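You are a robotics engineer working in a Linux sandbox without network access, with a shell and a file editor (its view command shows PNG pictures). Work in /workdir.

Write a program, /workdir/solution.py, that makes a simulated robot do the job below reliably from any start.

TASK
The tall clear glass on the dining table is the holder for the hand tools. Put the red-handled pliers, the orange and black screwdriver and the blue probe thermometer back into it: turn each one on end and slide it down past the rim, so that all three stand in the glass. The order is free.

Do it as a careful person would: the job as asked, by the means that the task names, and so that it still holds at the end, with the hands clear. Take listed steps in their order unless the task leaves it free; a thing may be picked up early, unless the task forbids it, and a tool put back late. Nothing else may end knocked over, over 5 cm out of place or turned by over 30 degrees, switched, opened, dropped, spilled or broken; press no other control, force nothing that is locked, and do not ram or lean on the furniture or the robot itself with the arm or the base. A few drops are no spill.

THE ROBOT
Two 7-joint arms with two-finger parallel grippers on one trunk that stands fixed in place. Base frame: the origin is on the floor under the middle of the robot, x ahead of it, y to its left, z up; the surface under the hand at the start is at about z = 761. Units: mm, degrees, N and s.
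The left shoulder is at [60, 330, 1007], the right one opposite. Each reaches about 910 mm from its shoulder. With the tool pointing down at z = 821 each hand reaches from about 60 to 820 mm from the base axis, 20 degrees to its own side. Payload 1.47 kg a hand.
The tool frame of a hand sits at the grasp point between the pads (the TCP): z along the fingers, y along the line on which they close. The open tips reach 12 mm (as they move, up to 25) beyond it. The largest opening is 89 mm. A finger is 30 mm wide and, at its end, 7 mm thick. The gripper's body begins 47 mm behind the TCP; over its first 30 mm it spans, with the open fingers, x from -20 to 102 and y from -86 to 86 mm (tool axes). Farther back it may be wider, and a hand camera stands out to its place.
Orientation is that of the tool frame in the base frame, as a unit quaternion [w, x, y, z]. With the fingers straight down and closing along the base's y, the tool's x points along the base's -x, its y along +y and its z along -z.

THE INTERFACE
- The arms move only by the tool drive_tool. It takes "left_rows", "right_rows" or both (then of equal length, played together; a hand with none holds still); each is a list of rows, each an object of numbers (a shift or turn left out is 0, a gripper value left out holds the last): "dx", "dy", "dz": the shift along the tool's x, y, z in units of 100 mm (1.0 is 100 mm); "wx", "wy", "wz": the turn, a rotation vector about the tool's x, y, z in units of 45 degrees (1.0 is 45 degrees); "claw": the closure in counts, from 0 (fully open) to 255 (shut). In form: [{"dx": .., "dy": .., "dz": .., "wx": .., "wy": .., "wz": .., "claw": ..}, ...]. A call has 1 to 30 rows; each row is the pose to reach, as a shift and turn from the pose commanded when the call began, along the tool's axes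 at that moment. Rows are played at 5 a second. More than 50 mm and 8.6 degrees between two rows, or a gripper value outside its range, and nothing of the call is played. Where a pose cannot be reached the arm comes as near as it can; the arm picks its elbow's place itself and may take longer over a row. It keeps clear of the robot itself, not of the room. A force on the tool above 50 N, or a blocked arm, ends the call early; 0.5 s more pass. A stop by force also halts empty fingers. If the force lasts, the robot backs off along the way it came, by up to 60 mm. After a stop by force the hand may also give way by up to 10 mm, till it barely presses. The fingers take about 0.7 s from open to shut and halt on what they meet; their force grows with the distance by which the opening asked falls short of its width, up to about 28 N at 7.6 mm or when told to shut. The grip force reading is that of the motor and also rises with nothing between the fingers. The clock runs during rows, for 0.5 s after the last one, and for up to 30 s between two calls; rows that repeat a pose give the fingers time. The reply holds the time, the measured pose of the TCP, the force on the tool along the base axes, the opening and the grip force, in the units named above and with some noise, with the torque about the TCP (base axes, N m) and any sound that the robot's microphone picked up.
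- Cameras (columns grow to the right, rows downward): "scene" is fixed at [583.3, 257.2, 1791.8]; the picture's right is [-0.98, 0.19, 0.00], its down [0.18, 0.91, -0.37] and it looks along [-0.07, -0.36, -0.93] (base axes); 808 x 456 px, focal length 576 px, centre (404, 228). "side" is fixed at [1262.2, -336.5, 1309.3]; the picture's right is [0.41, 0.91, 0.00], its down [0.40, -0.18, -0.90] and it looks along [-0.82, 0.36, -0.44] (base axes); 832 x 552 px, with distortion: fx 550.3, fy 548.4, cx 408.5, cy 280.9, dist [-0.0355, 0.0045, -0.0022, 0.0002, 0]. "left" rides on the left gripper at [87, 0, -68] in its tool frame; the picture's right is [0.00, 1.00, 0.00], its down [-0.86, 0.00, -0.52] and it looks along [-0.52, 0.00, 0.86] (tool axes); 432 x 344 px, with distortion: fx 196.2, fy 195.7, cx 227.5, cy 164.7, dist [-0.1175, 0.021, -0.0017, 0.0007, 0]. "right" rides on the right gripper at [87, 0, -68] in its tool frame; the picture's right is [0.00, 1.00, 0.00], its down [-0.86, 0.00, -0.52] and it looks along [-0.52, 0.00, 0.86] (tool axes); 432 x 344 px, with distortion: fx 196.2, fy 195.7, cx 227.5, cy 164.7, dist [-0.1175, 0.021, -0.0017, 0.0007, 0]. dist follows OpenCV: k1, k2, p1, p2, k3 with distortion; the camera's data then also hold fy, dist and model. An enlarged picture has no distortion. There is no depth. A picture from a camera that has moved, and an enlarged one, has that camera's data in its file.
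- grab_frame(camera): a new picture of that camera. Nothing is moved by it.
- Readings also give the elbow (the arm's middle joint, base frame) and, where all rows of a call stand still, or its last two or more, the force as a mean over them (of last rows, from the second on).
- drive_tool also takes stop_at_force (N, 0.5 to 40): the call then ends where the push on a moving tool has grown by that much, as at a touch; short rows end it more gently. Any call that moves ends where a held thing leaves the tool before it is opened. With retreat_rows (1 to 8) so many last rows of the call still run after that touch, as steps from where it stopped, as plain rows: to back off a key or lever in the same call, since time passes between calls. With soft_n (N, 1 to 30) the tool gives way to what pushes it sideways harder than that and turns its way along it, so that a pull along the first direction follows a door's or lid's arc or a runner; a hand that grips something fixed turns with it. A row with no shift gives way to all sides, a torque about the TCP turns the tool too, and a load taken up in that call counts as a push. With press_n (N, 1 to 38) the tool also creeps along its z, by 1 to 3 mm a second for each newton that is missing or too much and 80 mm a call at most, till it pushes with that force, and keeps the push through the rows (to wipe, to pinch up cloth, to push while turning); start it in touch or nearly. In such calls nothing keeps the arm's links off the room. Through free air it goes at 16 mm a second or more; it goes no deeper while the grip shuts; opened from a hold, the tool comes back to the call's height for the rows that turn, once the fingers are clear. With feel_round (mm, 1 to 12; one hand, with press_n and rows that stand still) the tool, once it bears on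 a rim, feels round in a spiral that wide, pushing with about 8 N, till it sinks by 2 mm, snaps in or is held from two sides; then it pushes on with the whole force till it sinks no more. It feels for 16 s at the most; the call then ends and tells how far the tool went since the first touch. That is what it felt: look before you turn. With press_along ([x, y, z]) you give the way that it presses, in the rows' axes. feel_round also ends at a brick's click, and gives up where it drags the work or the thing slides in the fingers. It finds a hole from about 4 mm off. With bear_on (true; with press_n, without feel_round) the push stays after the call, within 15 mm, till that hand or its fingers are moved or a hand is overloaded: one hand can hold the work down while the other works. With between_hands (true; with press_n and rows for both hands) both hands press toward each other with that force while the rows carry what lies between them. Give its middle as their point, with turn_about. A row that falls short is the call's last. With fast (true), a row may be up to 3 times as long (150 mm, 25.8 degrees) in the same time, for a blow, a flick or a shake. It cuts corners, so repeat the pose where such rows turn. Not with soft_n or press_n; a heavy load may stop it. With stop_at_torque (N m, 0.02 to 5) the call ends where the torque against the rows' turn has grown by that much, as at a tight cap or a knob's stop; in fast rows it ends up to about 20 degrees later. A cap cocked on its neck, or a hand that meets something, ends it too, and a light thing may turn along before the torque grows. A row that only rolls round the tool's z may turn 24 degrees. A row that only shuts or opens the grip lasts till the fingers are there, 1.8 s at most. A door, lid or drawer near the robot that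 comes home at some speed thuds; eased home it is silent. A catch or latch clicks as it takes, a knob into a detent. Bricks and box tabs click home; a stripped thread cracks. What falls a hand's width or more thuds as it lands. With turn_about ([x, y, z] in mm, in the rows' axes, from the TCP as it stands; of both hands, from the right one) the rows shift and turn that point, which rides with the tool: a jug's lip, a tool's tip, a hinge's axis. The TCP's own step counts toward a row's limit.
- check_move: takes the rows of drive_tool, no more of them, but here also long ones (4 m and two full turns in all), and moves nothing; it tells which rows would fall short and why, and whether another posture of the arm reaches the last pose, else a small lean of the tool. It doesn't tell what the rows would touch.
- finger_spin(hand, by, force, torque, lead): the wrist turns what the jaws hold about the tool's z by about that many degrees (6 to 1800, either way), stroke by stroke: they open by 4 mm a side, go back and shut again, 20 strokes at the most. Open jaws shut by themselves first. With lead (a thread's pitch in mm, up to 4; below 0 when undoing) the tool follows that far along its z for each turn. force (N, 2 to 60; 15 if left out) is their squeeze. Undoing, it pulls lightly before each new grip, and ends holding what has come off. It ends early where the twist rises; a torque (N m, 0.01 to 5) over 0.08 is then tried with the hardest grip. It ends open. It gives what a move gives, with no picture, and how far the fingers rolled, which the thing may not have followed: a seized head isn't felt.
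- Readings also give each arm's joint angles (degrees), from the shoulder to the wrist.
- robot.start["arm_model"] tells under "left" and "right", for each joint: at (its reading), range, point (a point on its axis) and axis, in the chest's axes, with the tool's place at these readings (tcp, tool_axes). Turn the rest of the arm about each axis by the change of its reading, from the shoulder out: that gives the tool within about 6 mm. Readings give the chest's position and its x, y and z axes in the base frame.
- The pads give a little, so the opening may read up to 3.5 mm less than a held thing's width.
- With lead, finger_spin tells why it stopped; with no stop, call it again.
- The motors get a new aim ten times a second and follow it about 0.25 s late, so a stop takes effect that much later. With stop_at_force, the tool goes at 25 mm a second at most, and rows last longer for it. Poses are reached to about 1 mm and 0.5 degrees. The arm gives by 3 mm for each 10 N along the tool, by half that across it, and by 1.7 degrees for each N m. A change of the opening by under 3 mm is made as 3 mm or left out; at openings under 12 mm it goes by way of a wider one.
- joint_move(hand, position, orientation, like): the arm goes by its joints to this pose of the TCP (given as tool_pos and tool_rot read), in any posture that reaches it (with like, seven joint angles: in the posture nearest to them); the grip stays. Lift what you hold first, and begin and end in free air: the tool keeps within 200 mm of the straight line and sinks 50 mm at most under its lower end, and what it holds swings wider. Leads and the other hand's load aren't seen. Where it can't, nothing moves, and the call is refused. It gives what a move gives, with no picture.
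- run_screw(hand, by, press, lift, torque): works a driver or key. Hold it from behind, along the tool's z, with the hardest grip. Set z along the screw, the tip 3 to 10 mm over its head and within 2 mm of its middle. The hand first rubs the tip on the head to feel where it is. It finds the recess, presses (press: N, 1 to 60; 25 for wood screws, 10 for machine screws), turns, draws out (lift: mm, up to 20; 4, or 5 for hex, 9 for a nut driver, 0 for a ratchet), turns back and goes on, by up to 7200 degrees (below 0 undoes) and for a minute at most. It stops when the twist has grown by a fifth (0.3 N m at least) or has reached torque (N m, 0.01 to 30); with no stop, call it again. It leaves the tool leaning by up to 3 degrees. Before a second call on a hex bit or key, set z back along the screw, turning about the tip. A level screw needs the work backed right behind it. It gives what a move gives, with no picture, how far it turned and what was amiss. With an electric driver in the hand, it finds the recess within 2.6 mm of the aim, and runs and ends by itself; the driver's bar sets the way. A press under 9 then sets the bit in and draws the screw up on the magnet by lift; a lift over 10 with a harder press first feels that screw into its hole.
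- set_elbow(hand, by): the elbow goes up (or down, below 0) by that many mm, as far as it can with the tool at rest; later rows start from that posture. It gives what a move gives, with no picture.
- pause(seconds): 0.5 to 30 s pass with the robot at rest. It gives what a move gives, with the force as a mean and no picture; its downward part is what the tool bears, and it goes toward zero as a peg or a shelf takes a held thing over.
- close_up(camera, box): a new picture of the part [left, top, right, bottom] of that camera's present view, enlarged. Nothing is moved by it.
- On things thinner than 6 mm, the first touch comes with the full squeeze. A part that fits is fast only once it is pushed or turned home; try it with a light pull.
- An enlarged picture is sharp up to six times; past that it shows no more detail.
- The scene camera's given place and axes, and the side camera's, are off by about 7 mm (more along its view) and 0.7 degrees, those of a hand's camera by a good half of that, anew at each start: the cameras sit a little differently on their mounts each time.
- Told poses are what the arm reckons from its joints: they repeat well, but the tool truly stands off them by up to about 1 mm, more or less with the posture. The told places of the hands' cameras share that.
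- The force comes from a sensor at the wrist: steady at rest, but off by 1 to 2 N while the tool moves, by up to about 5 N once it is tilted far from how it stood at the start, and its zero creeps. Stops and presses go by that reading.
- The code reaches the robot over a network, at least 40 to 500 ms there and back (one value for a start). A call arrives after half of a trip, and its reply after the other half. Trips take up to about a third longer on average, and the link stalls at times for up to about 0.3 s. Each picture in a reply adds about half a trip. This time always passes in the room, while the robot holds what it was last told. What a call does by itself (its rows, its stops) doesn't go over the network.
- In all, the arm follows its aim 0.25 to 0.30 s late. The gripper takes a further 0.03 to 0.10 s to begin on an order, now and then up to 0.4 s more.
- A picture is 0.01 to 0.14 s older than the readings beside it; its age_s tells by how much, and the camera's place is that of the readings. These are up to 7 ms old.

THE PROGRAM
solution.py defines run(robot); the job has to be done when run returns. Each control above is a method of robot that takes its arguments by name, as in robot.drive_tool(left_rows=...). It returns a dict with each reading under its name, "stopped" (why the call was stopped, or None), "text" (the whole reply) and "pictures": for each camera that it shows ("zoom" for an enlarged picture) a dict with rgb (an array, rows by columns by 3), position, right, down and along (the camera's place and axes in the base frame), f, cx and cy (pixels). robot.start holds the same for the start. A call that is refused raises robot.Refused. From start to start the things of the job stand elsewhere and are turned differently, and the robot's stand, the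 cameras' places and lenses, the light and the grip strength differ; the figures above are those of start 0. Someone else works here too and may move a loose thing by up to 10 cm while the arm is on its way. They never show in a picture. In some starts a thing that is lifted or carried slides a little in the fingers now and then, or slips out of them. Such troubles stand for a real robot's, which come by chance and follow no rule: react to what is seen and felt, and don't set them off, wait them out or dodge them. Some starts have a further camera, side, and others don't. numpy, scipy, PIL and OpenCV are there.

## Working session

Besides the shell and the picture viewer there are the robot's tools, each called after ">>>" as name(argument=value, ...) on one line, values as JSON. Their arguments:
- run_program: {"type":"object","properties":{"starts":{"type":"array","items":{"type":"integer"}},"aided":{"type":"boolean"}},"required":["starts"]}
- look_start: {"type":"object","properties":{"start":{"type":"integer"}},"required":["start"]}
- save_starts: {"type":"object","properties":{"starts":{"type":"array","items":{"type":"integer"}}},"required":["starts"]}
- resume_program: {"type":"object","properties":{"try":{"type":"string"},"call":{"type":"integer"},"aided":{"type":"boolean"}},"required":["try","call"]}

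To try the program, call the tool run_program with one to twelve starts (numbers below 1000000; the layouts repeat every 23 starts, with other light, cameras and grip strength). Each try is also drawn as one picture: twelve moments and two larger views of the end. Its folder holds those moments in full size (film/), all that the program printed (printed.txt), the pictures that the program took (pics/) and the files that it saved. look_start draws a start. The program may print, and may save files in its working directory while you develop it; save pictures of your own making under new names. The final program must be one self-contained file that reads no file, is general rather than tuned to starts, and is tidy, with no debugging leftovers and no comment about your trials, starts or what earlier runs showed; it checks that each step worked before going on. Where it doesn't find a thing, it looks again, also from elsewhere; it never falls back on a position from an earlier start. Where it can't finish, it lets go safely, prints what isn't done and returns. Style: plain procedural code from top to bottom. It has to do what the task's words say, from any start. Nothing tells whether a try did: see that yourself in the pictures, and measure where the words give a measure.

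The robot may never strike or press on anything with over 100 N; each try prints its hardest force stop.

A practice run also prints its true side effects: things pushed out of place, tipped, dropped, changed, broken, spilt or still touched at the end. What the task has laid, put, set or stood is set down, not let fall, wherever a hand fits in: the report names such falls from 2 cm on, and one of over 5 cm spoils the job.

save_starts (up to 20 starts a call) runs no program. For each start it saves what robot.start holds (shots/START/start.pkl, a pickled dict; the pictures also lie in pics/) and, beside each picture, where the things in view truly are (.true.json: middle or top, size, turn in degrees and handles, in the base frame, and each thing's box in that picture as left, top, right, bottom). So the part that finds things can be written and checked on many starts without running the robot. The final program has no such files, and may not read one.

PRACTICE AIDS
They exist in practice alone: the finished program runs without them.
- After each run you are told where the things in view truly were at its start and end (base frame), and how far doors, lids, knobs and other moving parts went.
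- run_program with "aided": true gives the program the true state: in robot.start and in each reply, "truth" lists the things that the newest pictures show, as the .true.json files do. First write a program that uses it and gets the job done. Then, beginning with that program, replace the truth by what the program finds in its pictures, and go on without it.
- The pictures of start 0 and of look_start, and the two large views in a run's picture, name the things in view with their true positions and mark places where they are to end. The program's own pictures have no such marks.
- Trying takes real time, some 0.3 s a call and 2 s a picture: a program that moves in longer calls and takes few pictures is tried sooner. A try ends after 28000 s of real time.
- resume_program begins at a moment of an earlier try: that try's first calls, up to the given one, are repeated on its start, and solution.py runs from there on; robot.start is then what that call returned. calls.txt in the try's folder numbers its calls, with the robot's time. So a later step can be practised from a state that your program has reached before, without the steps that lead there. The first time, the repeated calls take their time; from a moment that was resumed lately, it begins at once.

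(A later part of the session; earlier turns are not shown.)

>>> run_program(starts=[0], aided=true)

```text
start 0: the program ran to its end; ended at 6 s after 16 calls; force stops 0; side effects: none; picture: runs/003_start0/film.png
truly, at the start (base frame, mm): probe thermometer middle [680.0, 81.0, 769.0], turned 128.0 degrees; pint glass middle [581.0, 38.0, 836.0], turned 141.0 degrees; pliers middle [425.0, -144.0, 769.0], turned 169.0 degrees; cross screwdriver middle [810.0, 41.0, 776.0], turned -42.0 degrees
truly, at the end (base frame, mm): probe thermometer middle [680.0, 81.0, 769.0], turned 128.0 degrees; pint glass middle [581.0, 38.0, 836.0], turned 141.0 degrees; pliers middle [425.0, -144.0, 769.0], turned 169.0 degrees; cross screwdriver middle [810.0, 41.0, 776.0], turned -42.0 degrees
8, 1253.3]), 'right': array([-1.e-03,  1.e+00, -1.e-04]), 'down': array([0.856 , 0.0009, 0.517 ]), 'along': array([ 5.17e-01,  4.00e-04, -8.56e-01]), 'f': 1666.5, 'cx': 451.5, 'cy': 125.5, 'age_s': 0.017, 'rgb': (343, 432, 3)}
{'stopped': None, 'text': 'left hand would fall short: row 1, 2 (row 1: the arm is stretched; short by 79.0 mm and 0.0 degrees; no clear posture reaches the last pose from here)', 'left hand would fall short': 'row 1, 2 (row 1: the arm is stretched; short by 79.0 mm and 0.0 degrees; no clear posture reaches the last pose from here)', 'truth': [{'name': 'probe thermometer', 'centre': [680.0, 81.0, 769.0], 'size': [215.0, 32.0, 16.0], 'yaw': 128.0, 'tilt': 0, 'foot_top_z': [761.0, 777.0]}, {'name': 'pint glass', 'centre': [581.0, 38.0, 836.0], 'size': [80.0, 76.0, 150.0], 'yaw': 141.0, 'tilt': 0, 'foot_top_z': [761.0, 911.0]}, {'name': 'pliers', 'centre': [425.0, -144.0, 769.0], 'size': [173.0, 40.0, 16.0], 'yaw': 169.0, 'tilt':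 1, 'foot_top_z': [759.0, 778.0], 'handles': [[463.0, -159.0, 768.0]]}, {'name': 'cross screwdriver', 'centre': [810.0, 41.0, 776.0], 'size': [204.0, 34.0, 31.0], 'yaw': -42.0, 'tilt': 0, 'foot_top_z': [761.0, 792.0], 'handles': [[768.0, 79.0, 776.0]]}], 'pictures': {}}
time_s: 5.2
left_tool_pos: [429.9, 130.1, 1185.3]
left_tool_rot: [-0.001, 0.001, 1.0, 0.0]
left_force: [-0.1, 0.0, 0.0]
left_torque: [0.0, -0.01, 0.01]
left_width: 88.7
left_finger_force: 0.1
left_joint angles: [50.5, -7.2, -19.8, 88.1, -2.4, 98.8, -149.5]
left_elbow: [81.9, 332.0, 1304.1]
right_tool_pos: [350.6, -174.7, 1223.1]
right_tool_rot: [0.0, 0.0, 1.0, -0.001]
right_force: [-0.3, 0.0, -0.2]
right_torque: [-0.01, -0.05, 0.0]
right_width: 88.7
right_finger_force: 0.1
right_joint angles: [70.7, -24.7, -27.7, 94.0, -11.8, 107.9, -138.4]
right_elbow: [56.0, -413.9, 1292.9]
left joints allow a turn about the tool's z of: [20.0, -320.0]
chest position: [-0.1, -0.1, 1007.1]
chest axes: [[1.0, 0.0, 0.0], [0.0, 1.0, 0.0], [0.0, 0.0, 1.0]] dict_keys(['stopped', 'text', 'time_s', 'left_tool_pos', 'left_tool_rot', 'left_force', 'left_torque', 'left_width', 'left_finger_force', 'left_joint angles', 'left_elbow', 'right_tool_pos', 'right_tool_rot', 'right_force', 'right_torque', 'right_width', 'right_finger_force', 'right_joint angles', 'right_elbow', "left joints allow a turn about the tool's z of", 'chest position', 'chest axes', 'truth', 'pictures']) dict_keys([])
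taken dict_keys(['stopped', 'text', 'taken', 'truth', 'pictures']) dict_keys(['left'])
```

```bash
cd /workdir; ls runs/003_start0 runs/003_start0/pics; cut -c1-330 runs/003_start0/printed.txt | head -18; cat runs/003_start0/calls.txt | head -5; python3 - <<'E'
import pickle,cv2,numpy as np
o=pickle.load(open('/workdir/runs/003_start0/zooms.pkl','rb'))
ims=[cv2.resize(z['rgb'][:,:,::-1],(456,456)) for _,_,z in o[:8]]
cv2.imwrite('/workdir/m0.png',np.vstack([np.hstack(ims[:4]),np.hstack(ims[4:])]))
E
```

```text
runs/003_start0:
calls.txt
film
film.png
pics
printed.txt
solution.py
zooms.pkl

runs/003_start0/pics:
000_left.json
000_left.png
000_right.json
000_right.png
000_scene.json
000_scene.png
000_side.json
000_side.png
001_zoom.json
001_zoom.png
002_zoom.json
002_zoom.png
003_zoom.json
003_zoom.png
004_zoom.json
004_zoom.png
005_zoom.json
005_zoom.png
006_zoom.json
006_zoom.png
007_zoom.json
007_zoom.png
008_zoom.json
008_zoom.png
009_zoom.json
009_zoom.png
010_zoom.json
010_zoom.png
011_zoom.json
011_zoom.png
012_zoom.json
012_zoom.png
013_zoom.json
013_zoom.png
017_left.json
017_left.png
[{"name": "probe thermometer", "centre": [680.0, 81.0, 769.0], "size": [215.0, 32.0, 16.0], "yaw": 128.0, "tilt": 0, "foot_top_z": [761.0, 777.0]}, {"name": "pint glass", "centre": [581.0, 38.0, 836.0], "size": [80.0, 76.0, 150.0], "yaw": 141.0, "tilt": 0, "foot_top_z": [761.0, 911.0]}, {"name": "pliers", "centre": [425.0, -144.
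scene glass [310, 248] (456, 808, 3) 1874.7 482.2 -65.1 [-0.0704 -0.3628 -0.9292] ['stopped', 'text', '3.26 times; it has an f, cx and cy of its own', 'truth', 'pictures']
scene pl [375, 149] (456, 808, 3) 1874.7 270.5 257.3 [-0.0704 -0.3628 -0.9292] ['stopped', 'text', '3.26 times; it has an f, cx and cy of its own', 'truth', 'pictures']
scene th [260, 291] (456, 808, 3) 1874.7 645.0 -205.2 [-0.0704 -0.3628 -0.9292] ['stopped', 'text', '3.26 times; it has an f, cx and cy of its own', 'truth', 'pictures']
scene sc [183, 282] (456, 808, 3) 1874.7 895.8 -175.9 [-0.0704 -0.3628 -0.9292] ['stopped', 'text', '3.26 times; it has an f, cx and cy of its own', 'truth', 'pictures']
side glass [378, 262] (550, 832, 3) 2147.2 261.1 73.8 [-0.8208  0.3639 -0.4403] ['stopped', 'text', '3.90 times; it has an f, cx and cy of its own', 'truth', 'pictures']
side pl [248, 273] (550, 832, 3) 2140.8 769.9 30.7 [-0.8208  0.3639 -0.4403] ['stopped', 'text', '3.89 times; it has an f, cx and cy of its own', 'truth', 'pictures']
side th [430, 322] (550, 832, 3) 2129.4 59.3 -159.8 [-0.8208  0.3639 -0.4403] ['stopped', 'text', '3.87 times; it has an f, cx and cy of its own', 'truth', 'pictures']
side sc [458, 380] (550, 832, 3) 2108.2 -46.7 -382.1 [-0.8208  0.3639 -0.4403] ['stopped', 'text', '3.83 times; it has an f, cx and cy of its own', 'truth', 'pictures']
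3.83 times; it has an f, cx and cy of its own
[0, 0, 432, 344] {'position': array([ 282. ,  130.8, 1253.3]), 'right': array([-9.e-04,  1.e+00, -1.e-04]), 'down': array([0.856 , 0.0009, 0.517 ]), 'along': array([ 5.17e-01,  3.00e-04, -8.56e-01]), 'f': 162.9, 'cx': 227.9, 'cy': 162.7, 'age_s': 0.033, 'rgb': (343, 432, 3)}
[150, 120, 270, 240] {'position': array([ 282. ,  130.9, 1253.3]), 'right': array([-9.e-04,  1.e+00, -1.e-04]), 'down': array([0.856 , 0.0009, 0.517 ]), 'along': array([ 5.17e-01,  4.00e-04, -8.56e-01]), 'f': 540.5, 'cx': 267.0, 'cy': 126.3, 'age_s': 0.026, 'rgb': (343, 432, 3)}
[100, 60, 160, 160] {'position': array([ 282. ,  130.8, 1253.3]), 'right': array([-9.e-04,  1.e+00, -1.e-04]), 'down': array([0.856 , 0.0009, 0.5169]), 'along': array([ 5.169e-01,  4.000e-04, -8.560e-01]), 'f': 614.5, 'cx': 541.2, 'cy': 357.6, 'age_s': 0.027, 'rgb': (343, 432, 3)}
[0, 0, 100, 100] {'position': array([ 282. ,  130.8, 1253.3]), 'right': array([-9.e-04,  1.e+00, -1.e-04]), 'down': array([0.856 , 0.0009, 0.517 ]), 'along': array([ 5.17e-01,  4.00e-04, -8.56e-01]), 'f': 530.1, 'cx': 749.4, 'cy': 529.5, 'age_s': 0.014, 'rgb': (343, 432, 3)}
[180, 150, 220, 190] {'position': array([ 282. ,  130.8, 1253.3]), 'right': array([-1.e-03,  1.e+00, -1.e-04]), 'down': array([0.856 , 0.0009, 0.517 ]), 'along': array([ 5.17e-01,  4.00e-04, -8.56e-01]), 'f': 1666.5, 'cx': 451.5, 'cy': 125.5, 'age_s': 0.017, 'rgb': (343, 432, 3)}
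{'stopped': None, 'text': 'left hand would fall short: row 1, 2 (row 1: the arm is stretched; short by 79.0 mm and 0.0 degrees; no clear posture reaches the last pose from here)', 'left hand would fall short': 'row 1, 2 (row 1: the arm is stretched; short by 79.0 mm and 0.0 degrees; no clear posture reaches the last pose from he
time_s: 5.2
left_tool_pos: [429.9, 130.1, 1185.3]
1 0.1 s close_up
2 0.4 s close_up
3 0.7 s close_up
4 1.0 s close_up
5 1.3 s close_up
```

View /workdir/m0.png

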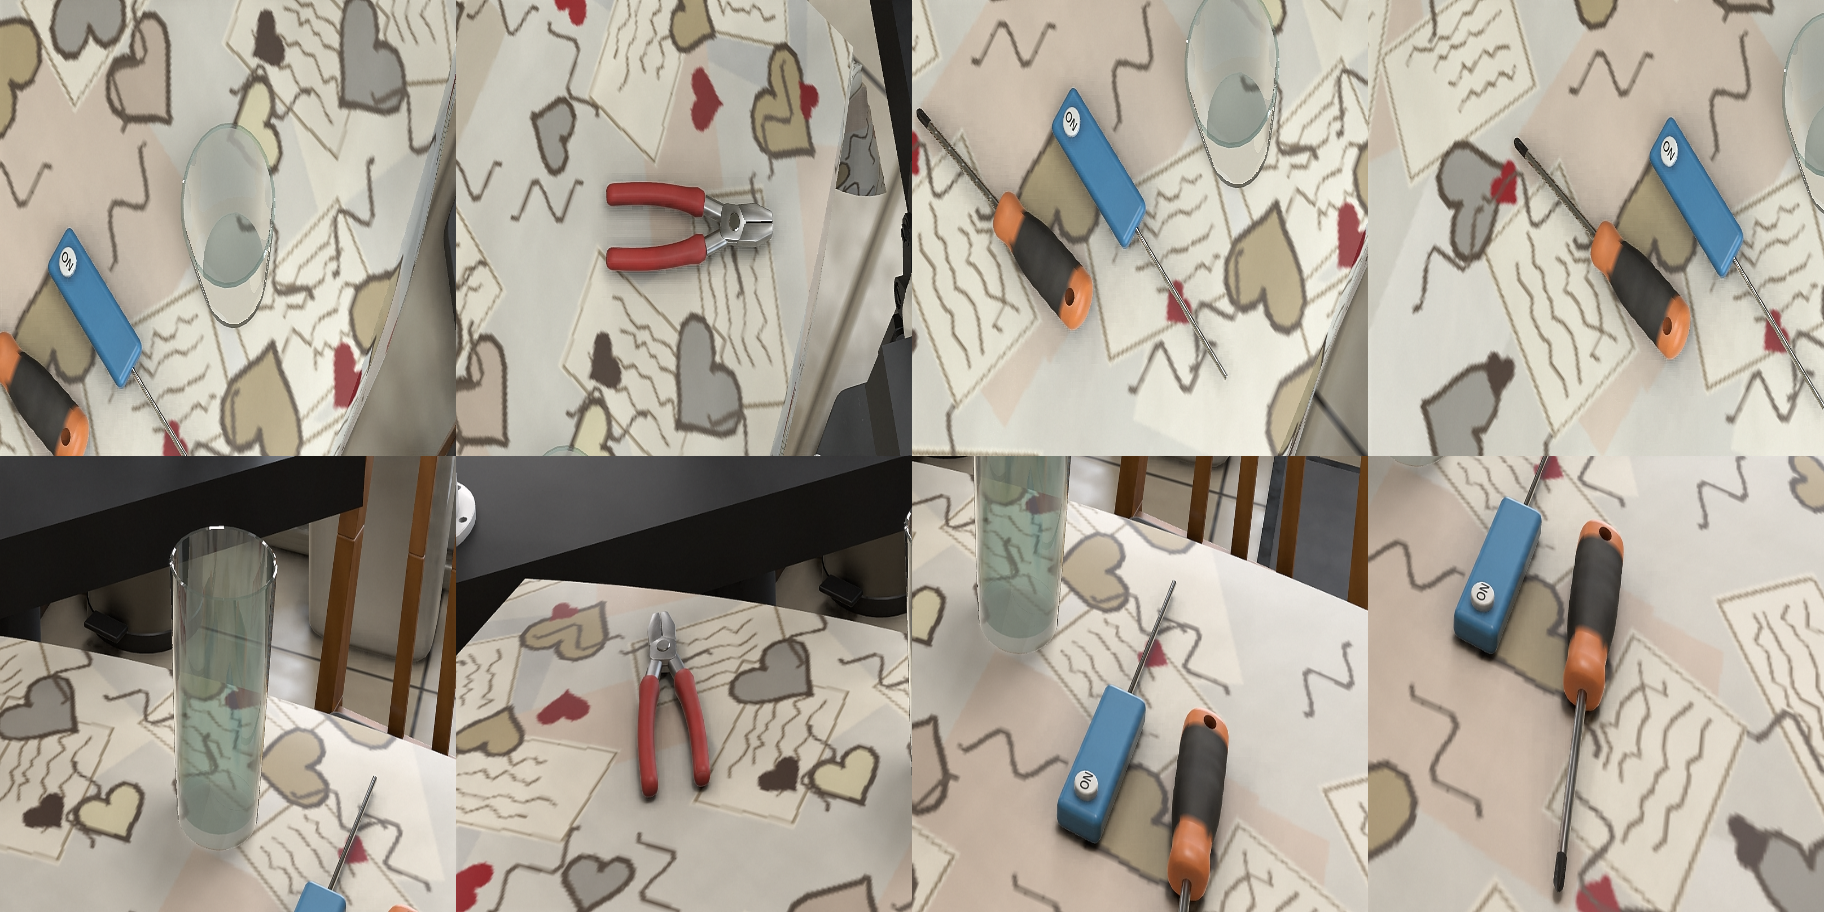

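```bash
cd /workdir; mkdir -p dev; cat > dev/common.py <<'E'
import json,pickle,glob,numpy as np
def start(s): return pickle.load(open(f'/workdir/shots/{s}/start.pkl','rb'))
def truth(s):
    th={}
    for f in glob.glob(f'/workdir/shots/{s}/pics/*.true.json'):
        for t in json.load(open(f))['things']: th[t['name']]=t
    return th
E
cat > dev/kin0.py <<'E'
import numpy as np
from common import *
from scipy.spatial.transform import Rotation as Rot
def rotm(a,t):
    t=np.asarray(t)[...,None,None]
    K=np.array([[0,-a[2],a[1]],[a[2],0,-a[0]],[-a[1],a[0],0]])
    return np.eye(3)+np.sin(t)*K+(1-np.cos(t))*(K@K)
def fk(m,q):
    q=np.atleast_2d(q); n=len(q)
    R=np.tile(np.eye(3),(n,1,1)); t=np.zeros((n,3)); P=[];A=[]
    for j in range(7):
        a=np.array(m['axis'][j]);a=a/np.linalg.norm(a);p=np.array(m['point'][j])
        P.append(R@p+t);A.append(R@a)
        Rj=rotm(a,np.radians(q[:,j]-m['at'][j]))
        t=t+np.einsum('nij,nj->ni',R,p-Rj@p); R=R@Rj
    c=np.array([0,0,1007.])
    return R@np.array(m['tcp'])+t+c, R@np.array(m['tool_axes']).T, np.stack(P,1)+c, np.stack(A,1)
if __name__=='__main__':
    np.set_printoptions(precision=2,suppress=True)
    for s in (0,11):
      for h in('left','right'):
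        m=start(s)['arm_model'][h]
        p,R,P,A=fk(m,np.zeros(7)); print(h,p,R,'\n',np.hstack([P[0],A[0]]))
    m=start(0)['arm_model']['left']
    print(fk(m,[50.5, -7.2, -19.8, 88.1, -2.4, 98.8, -149.5])[:2])
E
cd dev; python3 kin0.py | head -32; python3 kin0.py | tail -4; python3 - <<'E'
import cv2,numpy as np
ims=[cv2.imread(f'/workdir/shots/{s}/pics/000_{c}.png') for s in (2,7,11,14,15,16) for c in ('left','right')]
cv2.imwrite('/workdir/m0.png',np.vstack([np.hstack(ims[r*4:r*4+4]) for r in range(3)]))
E
```

```text
left [[ -40.94  330.05 1889.33]] [[[-1.  0.  0.]
  [-0. -1.  0.]
  [ 0.  0.  1.]]] 
 [[  60.    330.   1007.      0.      0.     -1.  ]
 [  60.    330.   1007.     -0.      1.      0.  ]
 [  60.02  330.   1299.99   -0.      0.     -1.  ]
 [ 112.52  330.05 1300.03   -0.      1.     -0.  ]
 [  35.08  330.05 1642.53   -0.     -0.     -1.  ]
 [  35.08  330.05 1642.53   -0.      1.      0.  ]
 [ -40.93  330.03 1739.53   -0.     -0.     -1.  ]]
right [[ -41.02 -330.03 1889.23]] [[[-1.  0. -0.]
  [-0. -1. -0.]
  [-0. -0.  1.]]] 
 [[  60.   -330.   1007.      0.      0.      1.  ]
 [  60.   -330.   1007.     -0.      1.      0.  ]
 [  60.06 -329.99 1300.03   -0.      0.      1.  ]
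 [ 112.56 -330.01 1299.98    0.      1.     -0.  ]
 [  35.   -329.95 1642.44   -0.      0.      1.  ]
 [  35.   -329.95 1642.44   -0.      1.     -0.  ]
 [ -41.03 -329.99 1739.43   -0.     -0.      1.  ]]
left [[ -41.11  329.88 1889.25]] [[[-1. -0. -0.]
  [ 0. -1. -0.]
  [-0. -0.  1.]]] 
 [[  60.    330.   1007.      0.      0.     -1.  ]
 [  60.    330.   1007.     -0.      1.      0.  ]
 [  60.    329.96 1299.99    0.     -0.     -1.  ]
 [ 112.46  330.02 1299.97   -0.      1.      0.  ]
 [  34.88  330.03 1642.44    0.      0.     -1.  ]
 [  34.88  330.03 1642.44   -0.      1.      0.  ]
 [ -41.09  329.96 1739.45    0.      0.     -1.  ]]
right [[ -41.04 -330.11 1889.37]] [[[-1. -0.  0.]
  [ 0. -1.  0.]
 [ -40.97 -330.03 1739.57    0.      0.      1.  ]]
(array([[ 429.92,  130.48, 1185.05]]), array([[[-1., -0., -0.],
        [-0.,  1.,  0.],
        [ 0.,  0., -1.]]]))
```

View /workdir/m0.png

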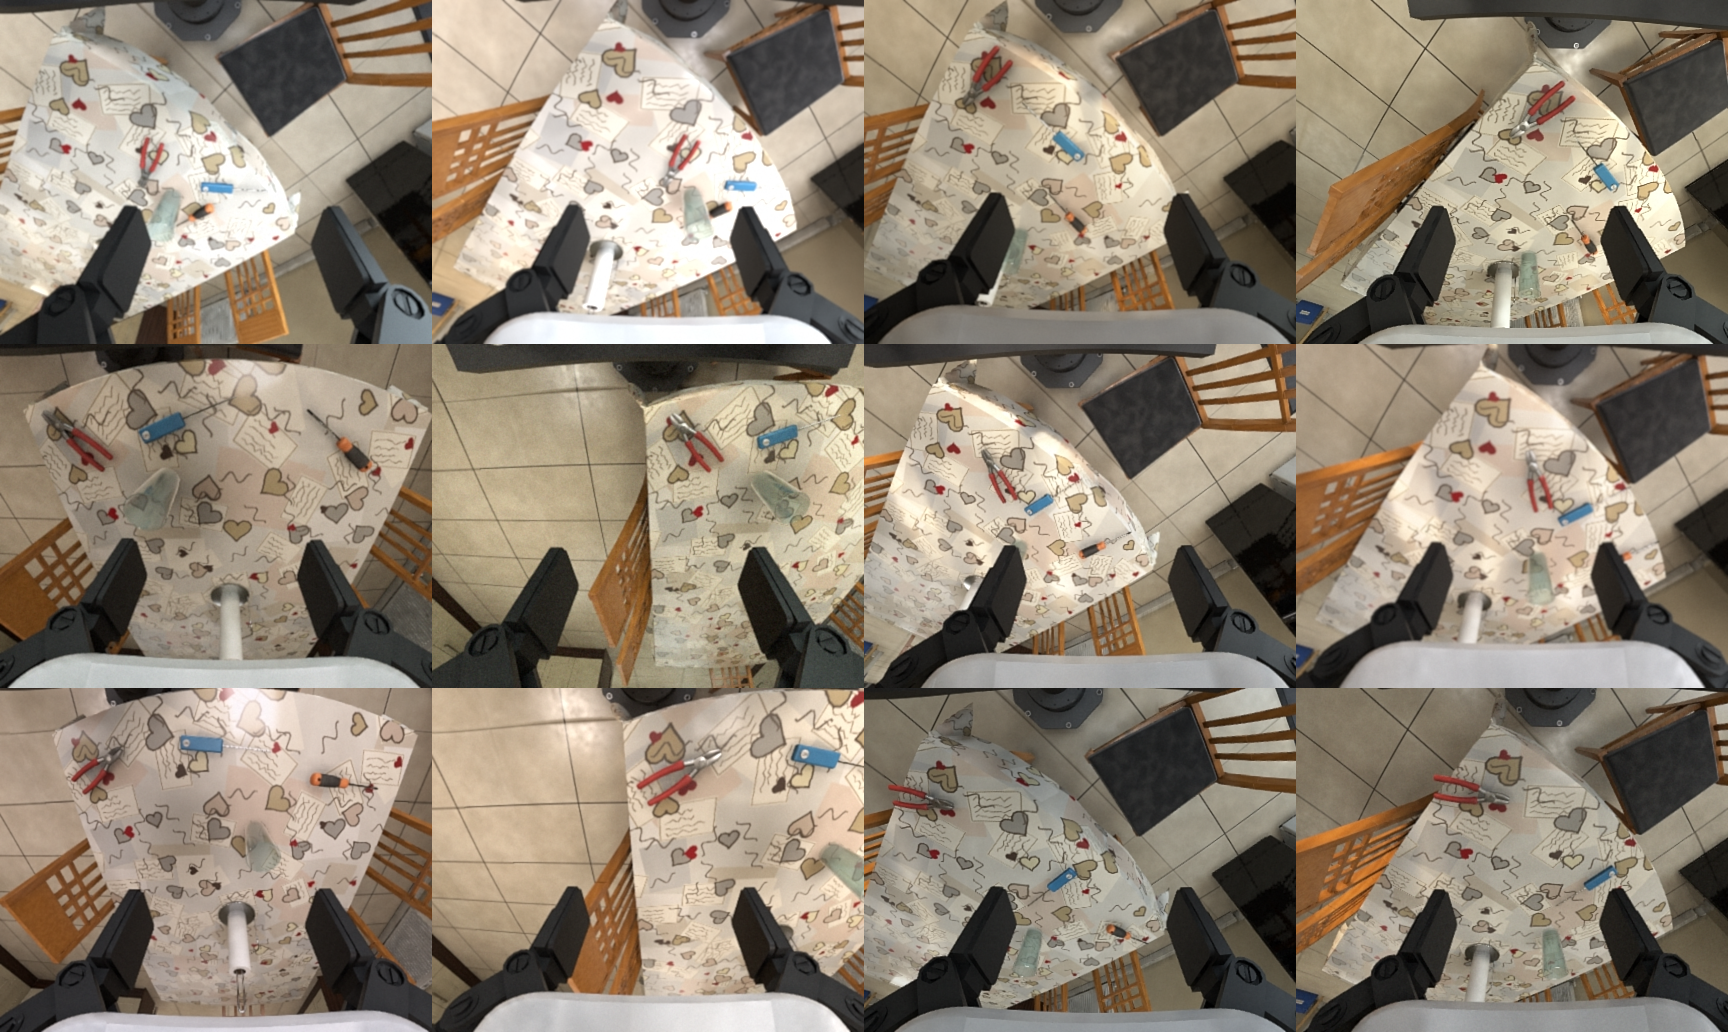

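```bash
cd /workdir/dev; cat > kin1.py <<'E'
import numpy as np
from common import *
SH={'left':np.array([60,330,1007.]),'right':np.array([60,-330,1007.])}
SG={'left':np.array([-1,1,-1,1,-1,1,-1.]),'right':np.ones(7)}
LO=np.array([-175,-116,-175,-3,-175,-95,-175.]);HI=np.array([175,118,175,181,175,178,175.])
A=np.array([52.5,0,293]);B=np.array([-77.5,0,342.5]);C=np.array([-76,0,246.8]);R0=np.diag([-1,-1,1.])
def rz(t):
    c,s=np.cos(t),np.sin(t);o=np.zeros_like(c)
    return np.stack([c,-s,o,s,c,o,o,o,o+1],-1).reshape(np.shape(t)+(3,3))
def ry(t):
    c,s=np.cos(t),np.sin(t);o=np.zeros_like(c)
    return np.stack([c,o,s,o,o+1,o,-s,o,c],-1).reshape(np.shape(t)+(3,3))
def fk(h,q):
    q=np.radians(np.atleast_2d(q)*SG[h])
    R3=rz(q[:,0])@ry(q[:,1])@rz(q[:,2]);R4=R3@ry(q[:,3]);M=R4@rz(q[:,4])@ry(q[:,5])
    e=SH[h]+R3@A;w=e+R4@B
    return w+M@C,M@rz(q[:,6])@R0,e,w
def ik(h,p,R,step=2):
    q7=np.radians(np.arange(-174,175,step))
    M=R@R0@rz(-q7); v=p-M@C-SH[h]
    la,lb=np.linalg.norm(A),np.linalg.norm(B)
    c=((v*v).sum(1)-la*la-lb*lb)/(2*la*lb)
    q4=np.arccos(np.clip(c,-1,1))+np.arctan2(A[0],A[2])-np.arctan2(B[0],B[2])
    u=ry(-q4)@A+B; m=np.einsum('nji,nj->ni',M,v); s=-m[:,1]/u[:,0]
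    ok=(abs(c)<1)&(abs(s)<1)
    q7,M,q4,u,m,s=q7[ok],M[ok],q4[ok],u[ok],m[ok],s[ok]
    out=[]
    for q5 in (np.arcsin(s),np.pi-np.arcsin(s)):
        q6=np.arctan2(u[:,0]*np.cos(q5),u[:,2])-np.arctan2(m[:,0],m[:,2])
        N=M@ry(-q6)@rz(-q5)@ry(-q4)
        for k in (1,-1):
            out.append(np.stack([np.arctan2(k*N[:,1,2],k*N[:,0,2]),k*np.arccos(np.clip(N[:,2,2],-1,1)),np.arctan2(k*N[:,2,1],-k*N[:,2,0]),q4,q5,q6,q7],1))
    q=(np.degrees(np.vstack(out))*SG[h]+180)%360-180
    return q[((q>LO)&(q<HI)).all(1)]
def good(h,p,R):
    q=ik(h,p,R)
    if not len(q): return q
    _,_,e,w=fk(h,q)
    ok=((q>LO+12)&(q<HI-12)).all(1)&(q[:,3]>23+14)&(e[:,2]>1000)&(w[:,2]>840)&(abs(q[:,2])<100)&(abs(q[:,4])<120)
    return q[ok]
Z=np.array([0,0,1.])
def grip(a,n,phi,side):
    z=np.cos(phi)*n+np.sin(phi)*a; x=side*(np.cos(phi)*a-np.sin(phi)*n)
    return np.stack([x,np.cross(z,x),z],1)
if __name__=='__main__':
    d=start(0)
    for h in SH:
        q=d[h+'_joint angles'];p,R,e,w=fk(h,q);print(p,e,d[h+'_tool_pos'],d[h+'_elbow'])
        s=ik(h,p[0],R[0]);print(len(s),np.abs(fk(h,s)[0]-p).max(),np.abs(fk(h,s)[1]-R).max())
    for s in range(23):
        th=truth(s);g=np.array(th['pint glass']['centre'],float)
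        ins={}
        line=''
        for h in SH:
            b=np.arctan2(*(g-SH[h])[1::-1])
            for side,phis in((1,(0,15,30,45)),(-1,(0,15))):
                for phi in phis:
                    hs=[]
                    for dy in range(-80,81,10):
                        n=np.array([np.cos(b+np.radians(dy)),np.sin(b+np.radians(dy)),0])
                        R=grip(-Z,n,np.radians(phi),side)
                        p=np.r_[g[:2],945]-n*15
                        if len(good(h,p,R)) and len(good(h,p+Z*150,R)): hs.append(round(np.degrees(b))+dy)
                    ins[h,side,phi]=hs
                    if phi in(15,30): line+=f' {h[0]}{side*phi}:'+(f'{hs[0]}..{hs[-1]}({len(hs)})' if hs else '-')
        print(s,line)
        line='     '
        for nm,off in(('pliers',65),('cross screwdriver',80),('probe thermometer',85)):
            t=th[nm];y=np.radians(t['yaw']);a=np.array([np.cos(y),np.sin(y),0]);c=np.array(t['centre'])-a*off
            o=[];anyp=''
            for h in SH:
                for side in(1,-1):
                    for phi in(-45,-30,-15,0,15,30,45):
                        if phi*side<-15: continue
                        R=grip(a,-Z,np.radians(phi),side);p=c-R[:,2]*15
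                        if len(good(h,p,R)) and len(good(h,p+Z*80,R)):
                            if h[0] not in anyp: anyp+=h[0]
                            if ins.get((h,side,phi)): o.append(f'{h[0]}{"+" if side>0 else "-"}{phi}')
            line+=f' {nm[:2]}[{anyp}] '+','.join(o)
        print(line)
E
time python3 kin1.py
```

```text
[[ 369.71777176  130.53829089 1185.35187365]] [[  46.71222769  369.89702211 1301.68103559]] [369.2, 129.9, 1185.3] [46.9, 370.1, 1302.0]
143 5.400124791776761e-13 1.4118480690106239e-15
[[ 350.32238173 -174.63107197 1222.62561261]] [[  56.52390091 -413.76322981 1292.6166803 ]] [350.7, -174.7, 1223.1] [56.0, -413.9, 1292.9]
173 4.547473508864641e-13 1.3329181508536792e-15
0  l15:-109..51(17) l30:-109..51(17) l-15:-109..51(17) r15:-45..115(17) r30:-45..115(17) r-15:-45..115(17)
      pl[lr] l+0,l+15,l-0,l-15,r+0,r+15,r+30,r+45,r-0,r-15 cr[l] l+15,l+30,l+45,l-15 pr[l] 
1  l15:-93..47(15) l30:-83..37(13) l-15:-93..47(15) r15:-31..89(13) r30:-31..89(13) r-15:-31..89(13)
      pl[lr] l+0,l+15,l+30,l+45,l-0,l-15,r+0,r+15,r+30,r-0,r-15 cr[lr] l+0,l+15,l+30,l+45,l-0,l-15,r+0,r+15,r+30,r+45,r-0,r-15 pr[lr] l+0,l+15,l+30,l+45,l-0,l-15,r+0,r+15,r+30,r+45,r-0,r-15
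2  l15:-99..41(15) l30:-99..41(15) l-15:-99..41(15) r15:-44..96(15) r30:-44..96(15) r-15:-44..96(15)
      pl[lr] l+0,l+15,l+30,l+45,l-0,l-15,r+0,r+15,r+30,r+45,r-0,r-15 cr[l] l+15,l+30,l+45,l-15 pr[lr] l+0,l+15,l+30,l+45,l-0,l-15,r+15,r+30,r+45,r-15
3  l15:-104..36(15) l30:-104..36(15) l-15:-104..36(15) r15:-57..103(17) r30:-57..103(17) r-15:-57..103(17)
      pl[lr] l+0,l+15,l-0,l-15,r+0,r+15,r+30,r+45,r-0,r-15 cr[lr] l+0,l+15,l+30,l+45,l-0,l-15,r+15,r+30,r+45,r-15 pr[lr] l+0,l+15,l+30,l-0,l-15,r+0,r+15,r+30,r+45,r-0,r-15
4  l15:-66..14(9) l30:-66..14(9) l-15:-66..14(9) r15:-29..71(11) r30:-19..61(9) r-15:-29..71(11)
      pl[lr] l+0,l+15,l+30,l+45,l-0,l-15,r+0,r+15,r+30,r+45,r-0,r-15 cr[l] l+0,l+15,l+30,l+45,l-0,l-15 pr[lr] l+0,l+15,l+30,l+45,l-0,l-15,r+0,r+15,r+30,r+45,r-0,r-15
5  l15:-79..21(11) l30:-69..11(9) l-15:-79..21(11) r15:-40..80(13) r30:-40..80(13) r-15:-40..80(13)
      pl[lr] l+0,l-0,r+0,r+15,r+30,r+45,r-0,r-15 cr[lr] l+0,l+15,l+30,l+45,l-0,l-15,r+15,r+30,r+45 pr[lr] l+0,l+15,l+30,l+45,l-0,l-15,r+0,r+15,r+30,r+45,r-0,r-15
6  l15:-75..25(11) l30:-65..15(9) l-15:-75..25(11) r15:-27..73(11) r30:-27..73(11) r-15:-27..73(11)
      pl[lr] l+0,l+15,l+30,l-0,l-15,r+0,r+15,r+30,r+45,r-0,r-15 cr[l] l+0,l+15,l+30,l+45,l-0,l-15 pr[lr] l+0,l+15,l+30,l-0,l-15
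7  l15:- l30:- l-15:- r15:-22..38(7) r30:-12..28(5) r-15:-22..38(7)
      pl[lr] r+0,r+15,r+30,r-0,r-15 cr[]  pr[lr] r+0,r+15,r-0,r-15
8  l15:-92..28(13) l30:-92..28(13) l-15:-92..28(13) r15:-58..102(17) r30:-48..92(15) r-15:-58..102(17)
      pl[lr] l+0,l+15,l+30,l-0,l-15,r+0,r+15,r+30,r+45,r-0,r-15 cr[lr] l+0,l+15,l+30,l+45,l-0,l-15,r+30,r+45 pr[lr] l+0,l-0,r+0,r+15,r+30,r-0,r-15
9  l15:-77..23(11) l30:-67..13(9) l-15:-77..23(11) r15:-38..82(13) r30:-28..72(11) r-15:-38..82(13)
      pl[lr] l+0,l+15,l+30,l+45,l-0,l-15,r+0,r+15,r+30,r+45,r-0,r-15 cr[lr] l+0,l+15,l+30,l+45,l-0,l-15,r+15,r+30,r+45,r-15 pr[lr] l+0,l+15,l-0,l-15,r+0,r+15,r+30,r+45,r-0,r-15
10  l15:- l30:- l-15:- r15:-18..42(7) r30:2..22(3) r-15:-18..42(7)
      pl[lr] r+0,r+15,r+30,r-0,r-15 cr[lr]  pr[lr] 
11  l15:-84..76(12) l30:-84..76(14) l-15:-84..76(12) r15:-12..128(15) r30:-2..118(13) r-15:-12..128(15)
      pl[lr] l+0,l+15,l+30,l+45,l-0,l-15,r+0,r+15,r-0,r-15 cr[l] l+0,l+15,l+30,l-0,l-15 pr[lr] l+0,l+15,l+30,l+45,l-0,l-15,r+0,r+15,r+30,r+45,r-0,r-15
12  l15:-80..20(11) l30:-70..10(9) l-15:-80..20(11) r15:-50..90(15) r30:-40..80(13) r-15:-50..90(15)
      pl[lr] l+0,l+15,l+30,l+45,l-0,l-15,r+0,r+15,r+30,r+45,r-0,r-15 cr[l] l+15,l+30,l+45,l-15 pr[lr] l+0,l+15,l+30,l-0,l-15,r+0,r-0
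13  l15:-89..31(13) l30:-79..21(11) l-15:-89..31(13) r15:-47..93(15) r30:-37..83(13) r-15:-47..93(15)
      pl[r] r+0,r+15,r+30,r+45,r-0,r-15 cr[l]  pr[lr] l+0,l-0
14  l15:-82..18(11) l30:-72..8(9) l-15:-82..18(11) r15:-52..88(15) r30:-52..88(15) r-15:-52..88(15)
      pl[lr] l+0,l+15,l-0,l-15,r+0,r+15,r+30,r-0,r-15 cr[l]  pr[lr] l+0,l+15,l-0,l-15,r+0,r+15,r+30,r+45,r-0,r-15
15  l15:-60..100(17) l30:-60..100(17) l-15:-60..100(17) r15:- r30:- r-15:-
      pl[lr] l+0,l+15,l+30,l+45,l-0,l-15 cr[l] l+0,l+15,l+30,l+45,l-0,l-15 pr[lr] l+0,l+15,l+30,l+45,l-0,l-15
16  l15:- l30:- l-15:- r15:-11..49(7) r30:9..29(3) r-15:-11..49(7)
      pl[lr] r+0,r+15,r+30,r-0,r-15 cr[]  pr[lr] r+0,r+15,r+30,r-0,r-15
17  l15:- l30:- l-15:- r15:-22..38(7) r30:-12..28(5) r-15:-22..38(7)
      pl[lr] r+0,r+15,r+30,r-0,r-15 cr[]  pr[lr] r+0,r+15,r+30,r-0,r-15
18  l15:- l30:- l-15:- r15:-26..54(9) r30:-26..54(9) r-15:-26..54(9)
      pl[lr] r+0,r+15,r+30,r+45,r-0,r-15 cr[]  pr[lr] r+0,r-0
19  l15:-76..24(11) l30:-66..14(9) l-15:-76..24(11) r15:-38..82(13) r30:-28..72(11) r-15:-38..82(13)
      pl[lr] l+0,l+15,l-0,l-15,r+0,r+15,r+30,r+45,r-0,r-15 cr[l]  pr[lr] l+0,l+15,l+30,l+45,l-0,l-15,r+0,r+15,r+30,r+45,r-0,r-15
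20  l15:-78..42(13) l30:-78..42(13) l-15:-78..42(13) r15:-10..70(9) r30:0..60(7) r-15:-10..70(9)
      pl[lr] l+0,l+15,l+30,l+45,l-0,l-15,r+0,r+15,r+30,r+45,r-0,r-15 cr[]  pr[lr] l+0,l+15,l+30,l+45,l-0,l-15,r+0,r+15,r+30,r+45,r-0,r-15
21  l15:-85..35(13) l30:-85..35(13) l-15:-85..35(13) r15:-35..85(13) r30:-35..85(13) r-15:-35..85(13)
      pl[lr] l+0,l+15,l+30,l+45,l-0,l-15,r+0,r+15,r+30,r+45,r-0,r-15 cr[l]  pr[lr] l+0,l+15,l+30,l+45,l-0,l-15,r+15,r+30,r+45,r-15
22  l15:-64..16(9) l30:-64..16(9) l-15:-64..16(9) r15:-27..73(11) r30:-17..63(9) r-15:-27..73(11)
      pl[lr] l+0,l+15,l+30,l+45,l-0,l-15,r+0,r+15,r+30,r+45,r-0,r-15 cr[]  pr[lr] 
real	0m4.391s
user	0m4.467s
sys	0m0.020s
```

```bash
cd /workdir/dev; cat >> common.py <<'E'
import cv2
def project(p,X):
    d=np.asarray(X,float)-p['position']
    z=np.maximum(d@p['along'],1e-3);x=d@p['right']/z;y=d@p['down']/z
    if 'dist' in p:
        k1,k2,p1,p2,k3=p['dist'];r2=np.minimum(x*x+y*y,4);k=1+r2*(k1+r2*(k2+r2*k3))
        x,y=x*k+2*p1*x*y+p2*(r2+2*x*x),y*k+p1*(r2+2*y*y)+2*p2*x*y
    return np.stack([p['cx']+p['f']*x,p['cy']+p.get('fy',p['f'])*y],-1)
def sample(p,X,img=None):
    uv=project(p,X).astype(np.float32)-0.5
    return cv2.remap(p['rgb'] if img is None else img,uv[...,0],uv[...,1],cv2.INTER_LINEAR)
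E
python3 - <<'E'
from common import *
o=pickle.load(open('/workdir/runs/003_start0/zooms.pkl','rb'))
ims=[]
for i,c,yaw in((1,[425,-148,769],171),(2,[680,81,775],128),(3,[810,41,776],-42)):
    y=np.radians(yaw);a=np.array([np.cos(y),np.sin(y),0]);b=np.array([a[1],-a[0],0])
    u,v=np.meshgrid(np.arange(-130,130,.2),np.arange(-45,45,.2))
    im=sample(o[i][2],np.array(c)+u[...,None]*a+v[...,None]*b)[:,:,::-1].copy()
    for k in range(-130,130,10):
        x=int((k+130)*5);cv2.line(im,(x,0),(x,450),(255,0,0) if k%50==0 else (255,200,120),1);cv2.putText(im,str(k),(x+2,12),0,.4,(0,0,0))
    for k in range(-40,45,10):
        x=int((k+45)*5);cv2.line(im,(0,x),(1300,x),(255,0,0) if k%50==0 else (255,200,120),1)
    ims.append(im)
cv2.imwrite('/workdir/m0.png',np.vstack(ims))
E
```

```text
(no output)
```

View /workdir/m0.png

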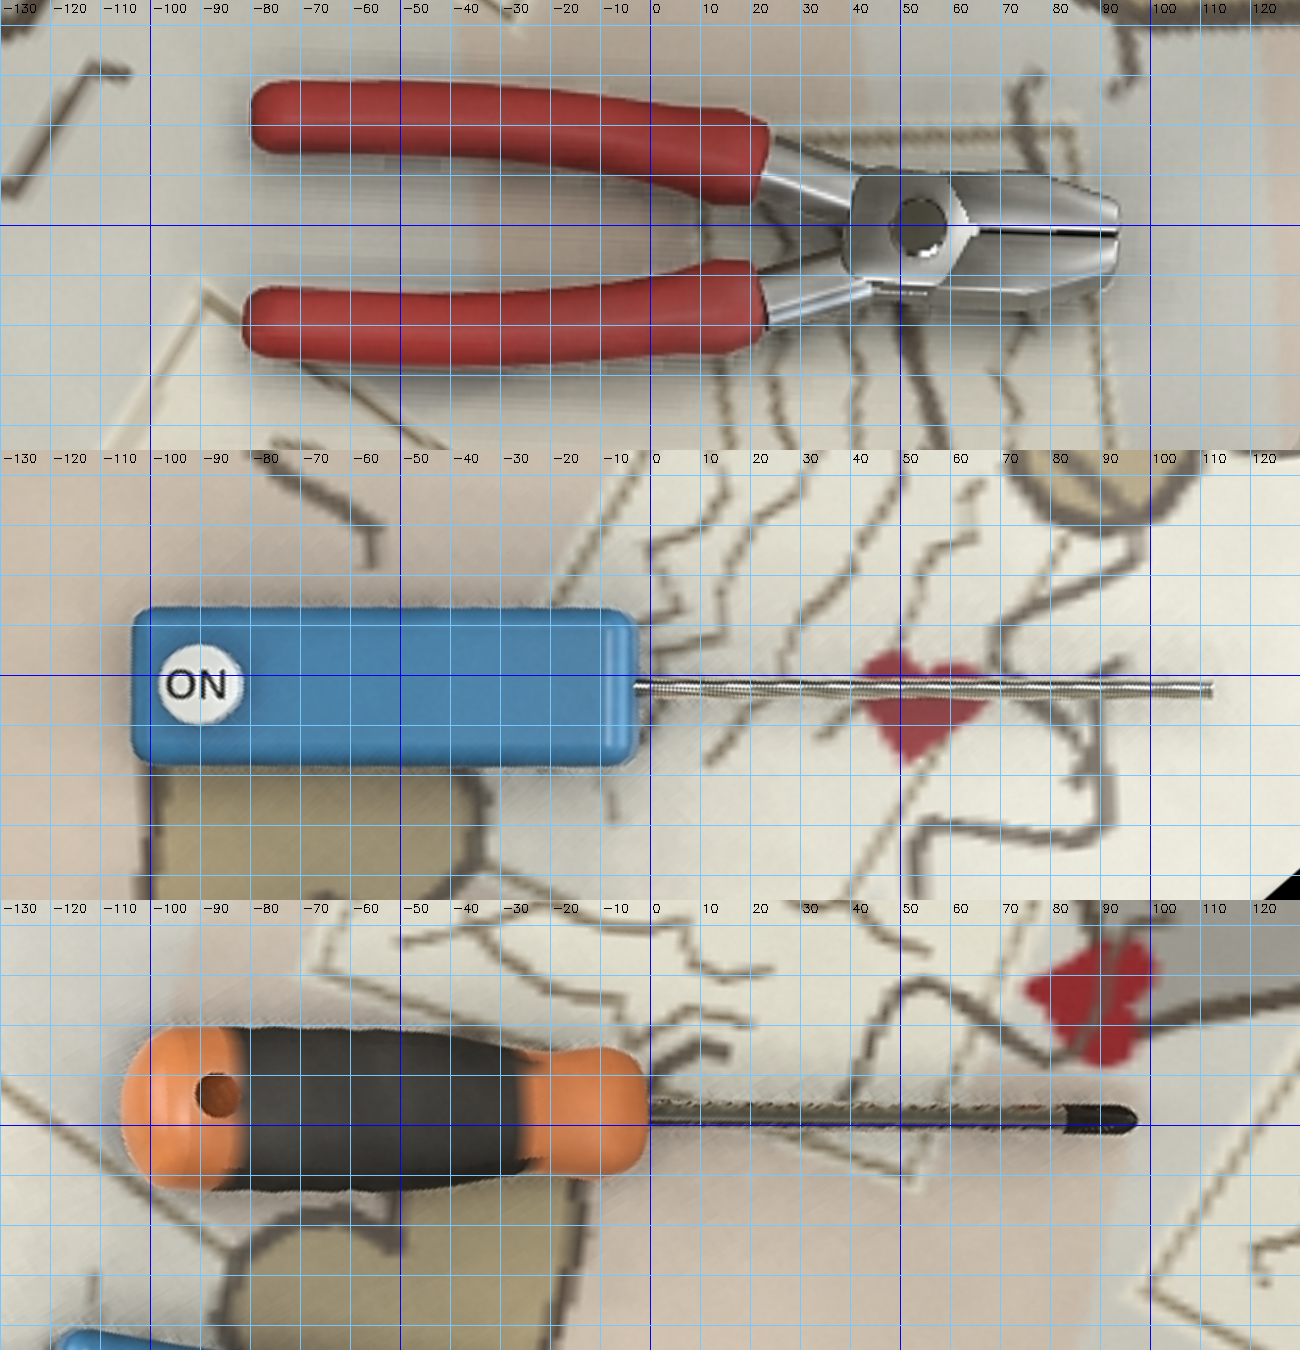

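```bash
cd /workdir/dev; cat > chairs.py <<'E'
from common import *
xs,ys,zs=np.arange(0,1300,12.),np.arange(-900,1100,12.),np.arange(860,1200,12.)
G=np.stack(np.meshgrid(xs,ys,zs,indexing='ij'),-1)
ims=[]
for s in (0,2,7,11,13,15,16,18):
    d=start(s);votes=0;seen=0
    for c,p in d['pictures'].items():
        hsv=cv2.cvtColor(p['rgb'],cv2.COLOR_RGB2HSV)
        wood=((hsv[...,0]>6)&(hsv[...,0]<22)&(hsv[...,1]>120)&(hsv[...,2]>40)).astype(np.uint8)
        wood=cv2.dilate(wood,np.ones((5,5)))
        st=np.where(wood>0,2,1).astype(np.uint8)
        if c in('left','right'): st[200:][st[200:]==1]=0
        uv=project(p,G.reshape(-1,3)).astype(int);H,W=st.shape
        ok=(uv[:,0]>=0)&(uv[:,0]<W)&(uv[:,1]>=0)&(uv[:,1]<H)
        v=np.where(ok,st[uv[:,1].clip(0,H-1),uv[:,0].clip(0,W-1)],0)
        votes=votes+(v==2);seen=seen+(v>0)
    occ=((votes>=2)&(votes==seen)).reshape(G.shape[:3])
    hm=(occ*zs).max(-1)
    im=sample(d['pictures']['scene'],np.dstack([G[:,:,0,:2],np.full(G.shape[:2],761)]))[:,:,::-1].copy()
    col=cv2.applyColorMap(((hm-860)/340*255).clip(0,255).astype(np.uint8),cv2.COLORMAP_JET)
    im[hm>0]=col[hm>0]
    im=cv2.resize(im,None,fx=3,fy=3,interpolation=0)
    for n,t in truth(s).items():
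        if 'size' in t:
            c=np.array(t['centre'][:2]);a=np.array([np.cos(np.radians(t['yaw'])),np.sin(np.radians(t['yaw']))])*t['size'][0]/2
            f=lambda p:(int((p[1]+900)/4),int(p[0]/4))
            cv2.line(im,f(c-a),f(c+a),(255,0,255),2);cv2.circle(im,f(c-a),4,(0,0,0),-1)
    cv2.putText(im,f'{s}',(5,20),0,.7,(0,255,0),2)
    ims.append(im); print(s,np.percentile(hm[hm>0],[50,75,90]))
cv2.imwrite('/workdir/m0.png',np.vstack([np.hstack(ims[r*2:r*2+2]) for r in range(4)]))
E
python3 chairs.py
```

```text
0 [ 932. 1016. 1088.]
2 [ 992. 1076. 1148.]
7 [ 992. 1088. 1160.]
11 [ 968. 1040. 1124.]
13 [ 944. 1016. 1172.]
15 [1004. 1064. 1160.]
16 [ 956. 1016. 1160.]
18 [ 956. 1028. 1196.]
```

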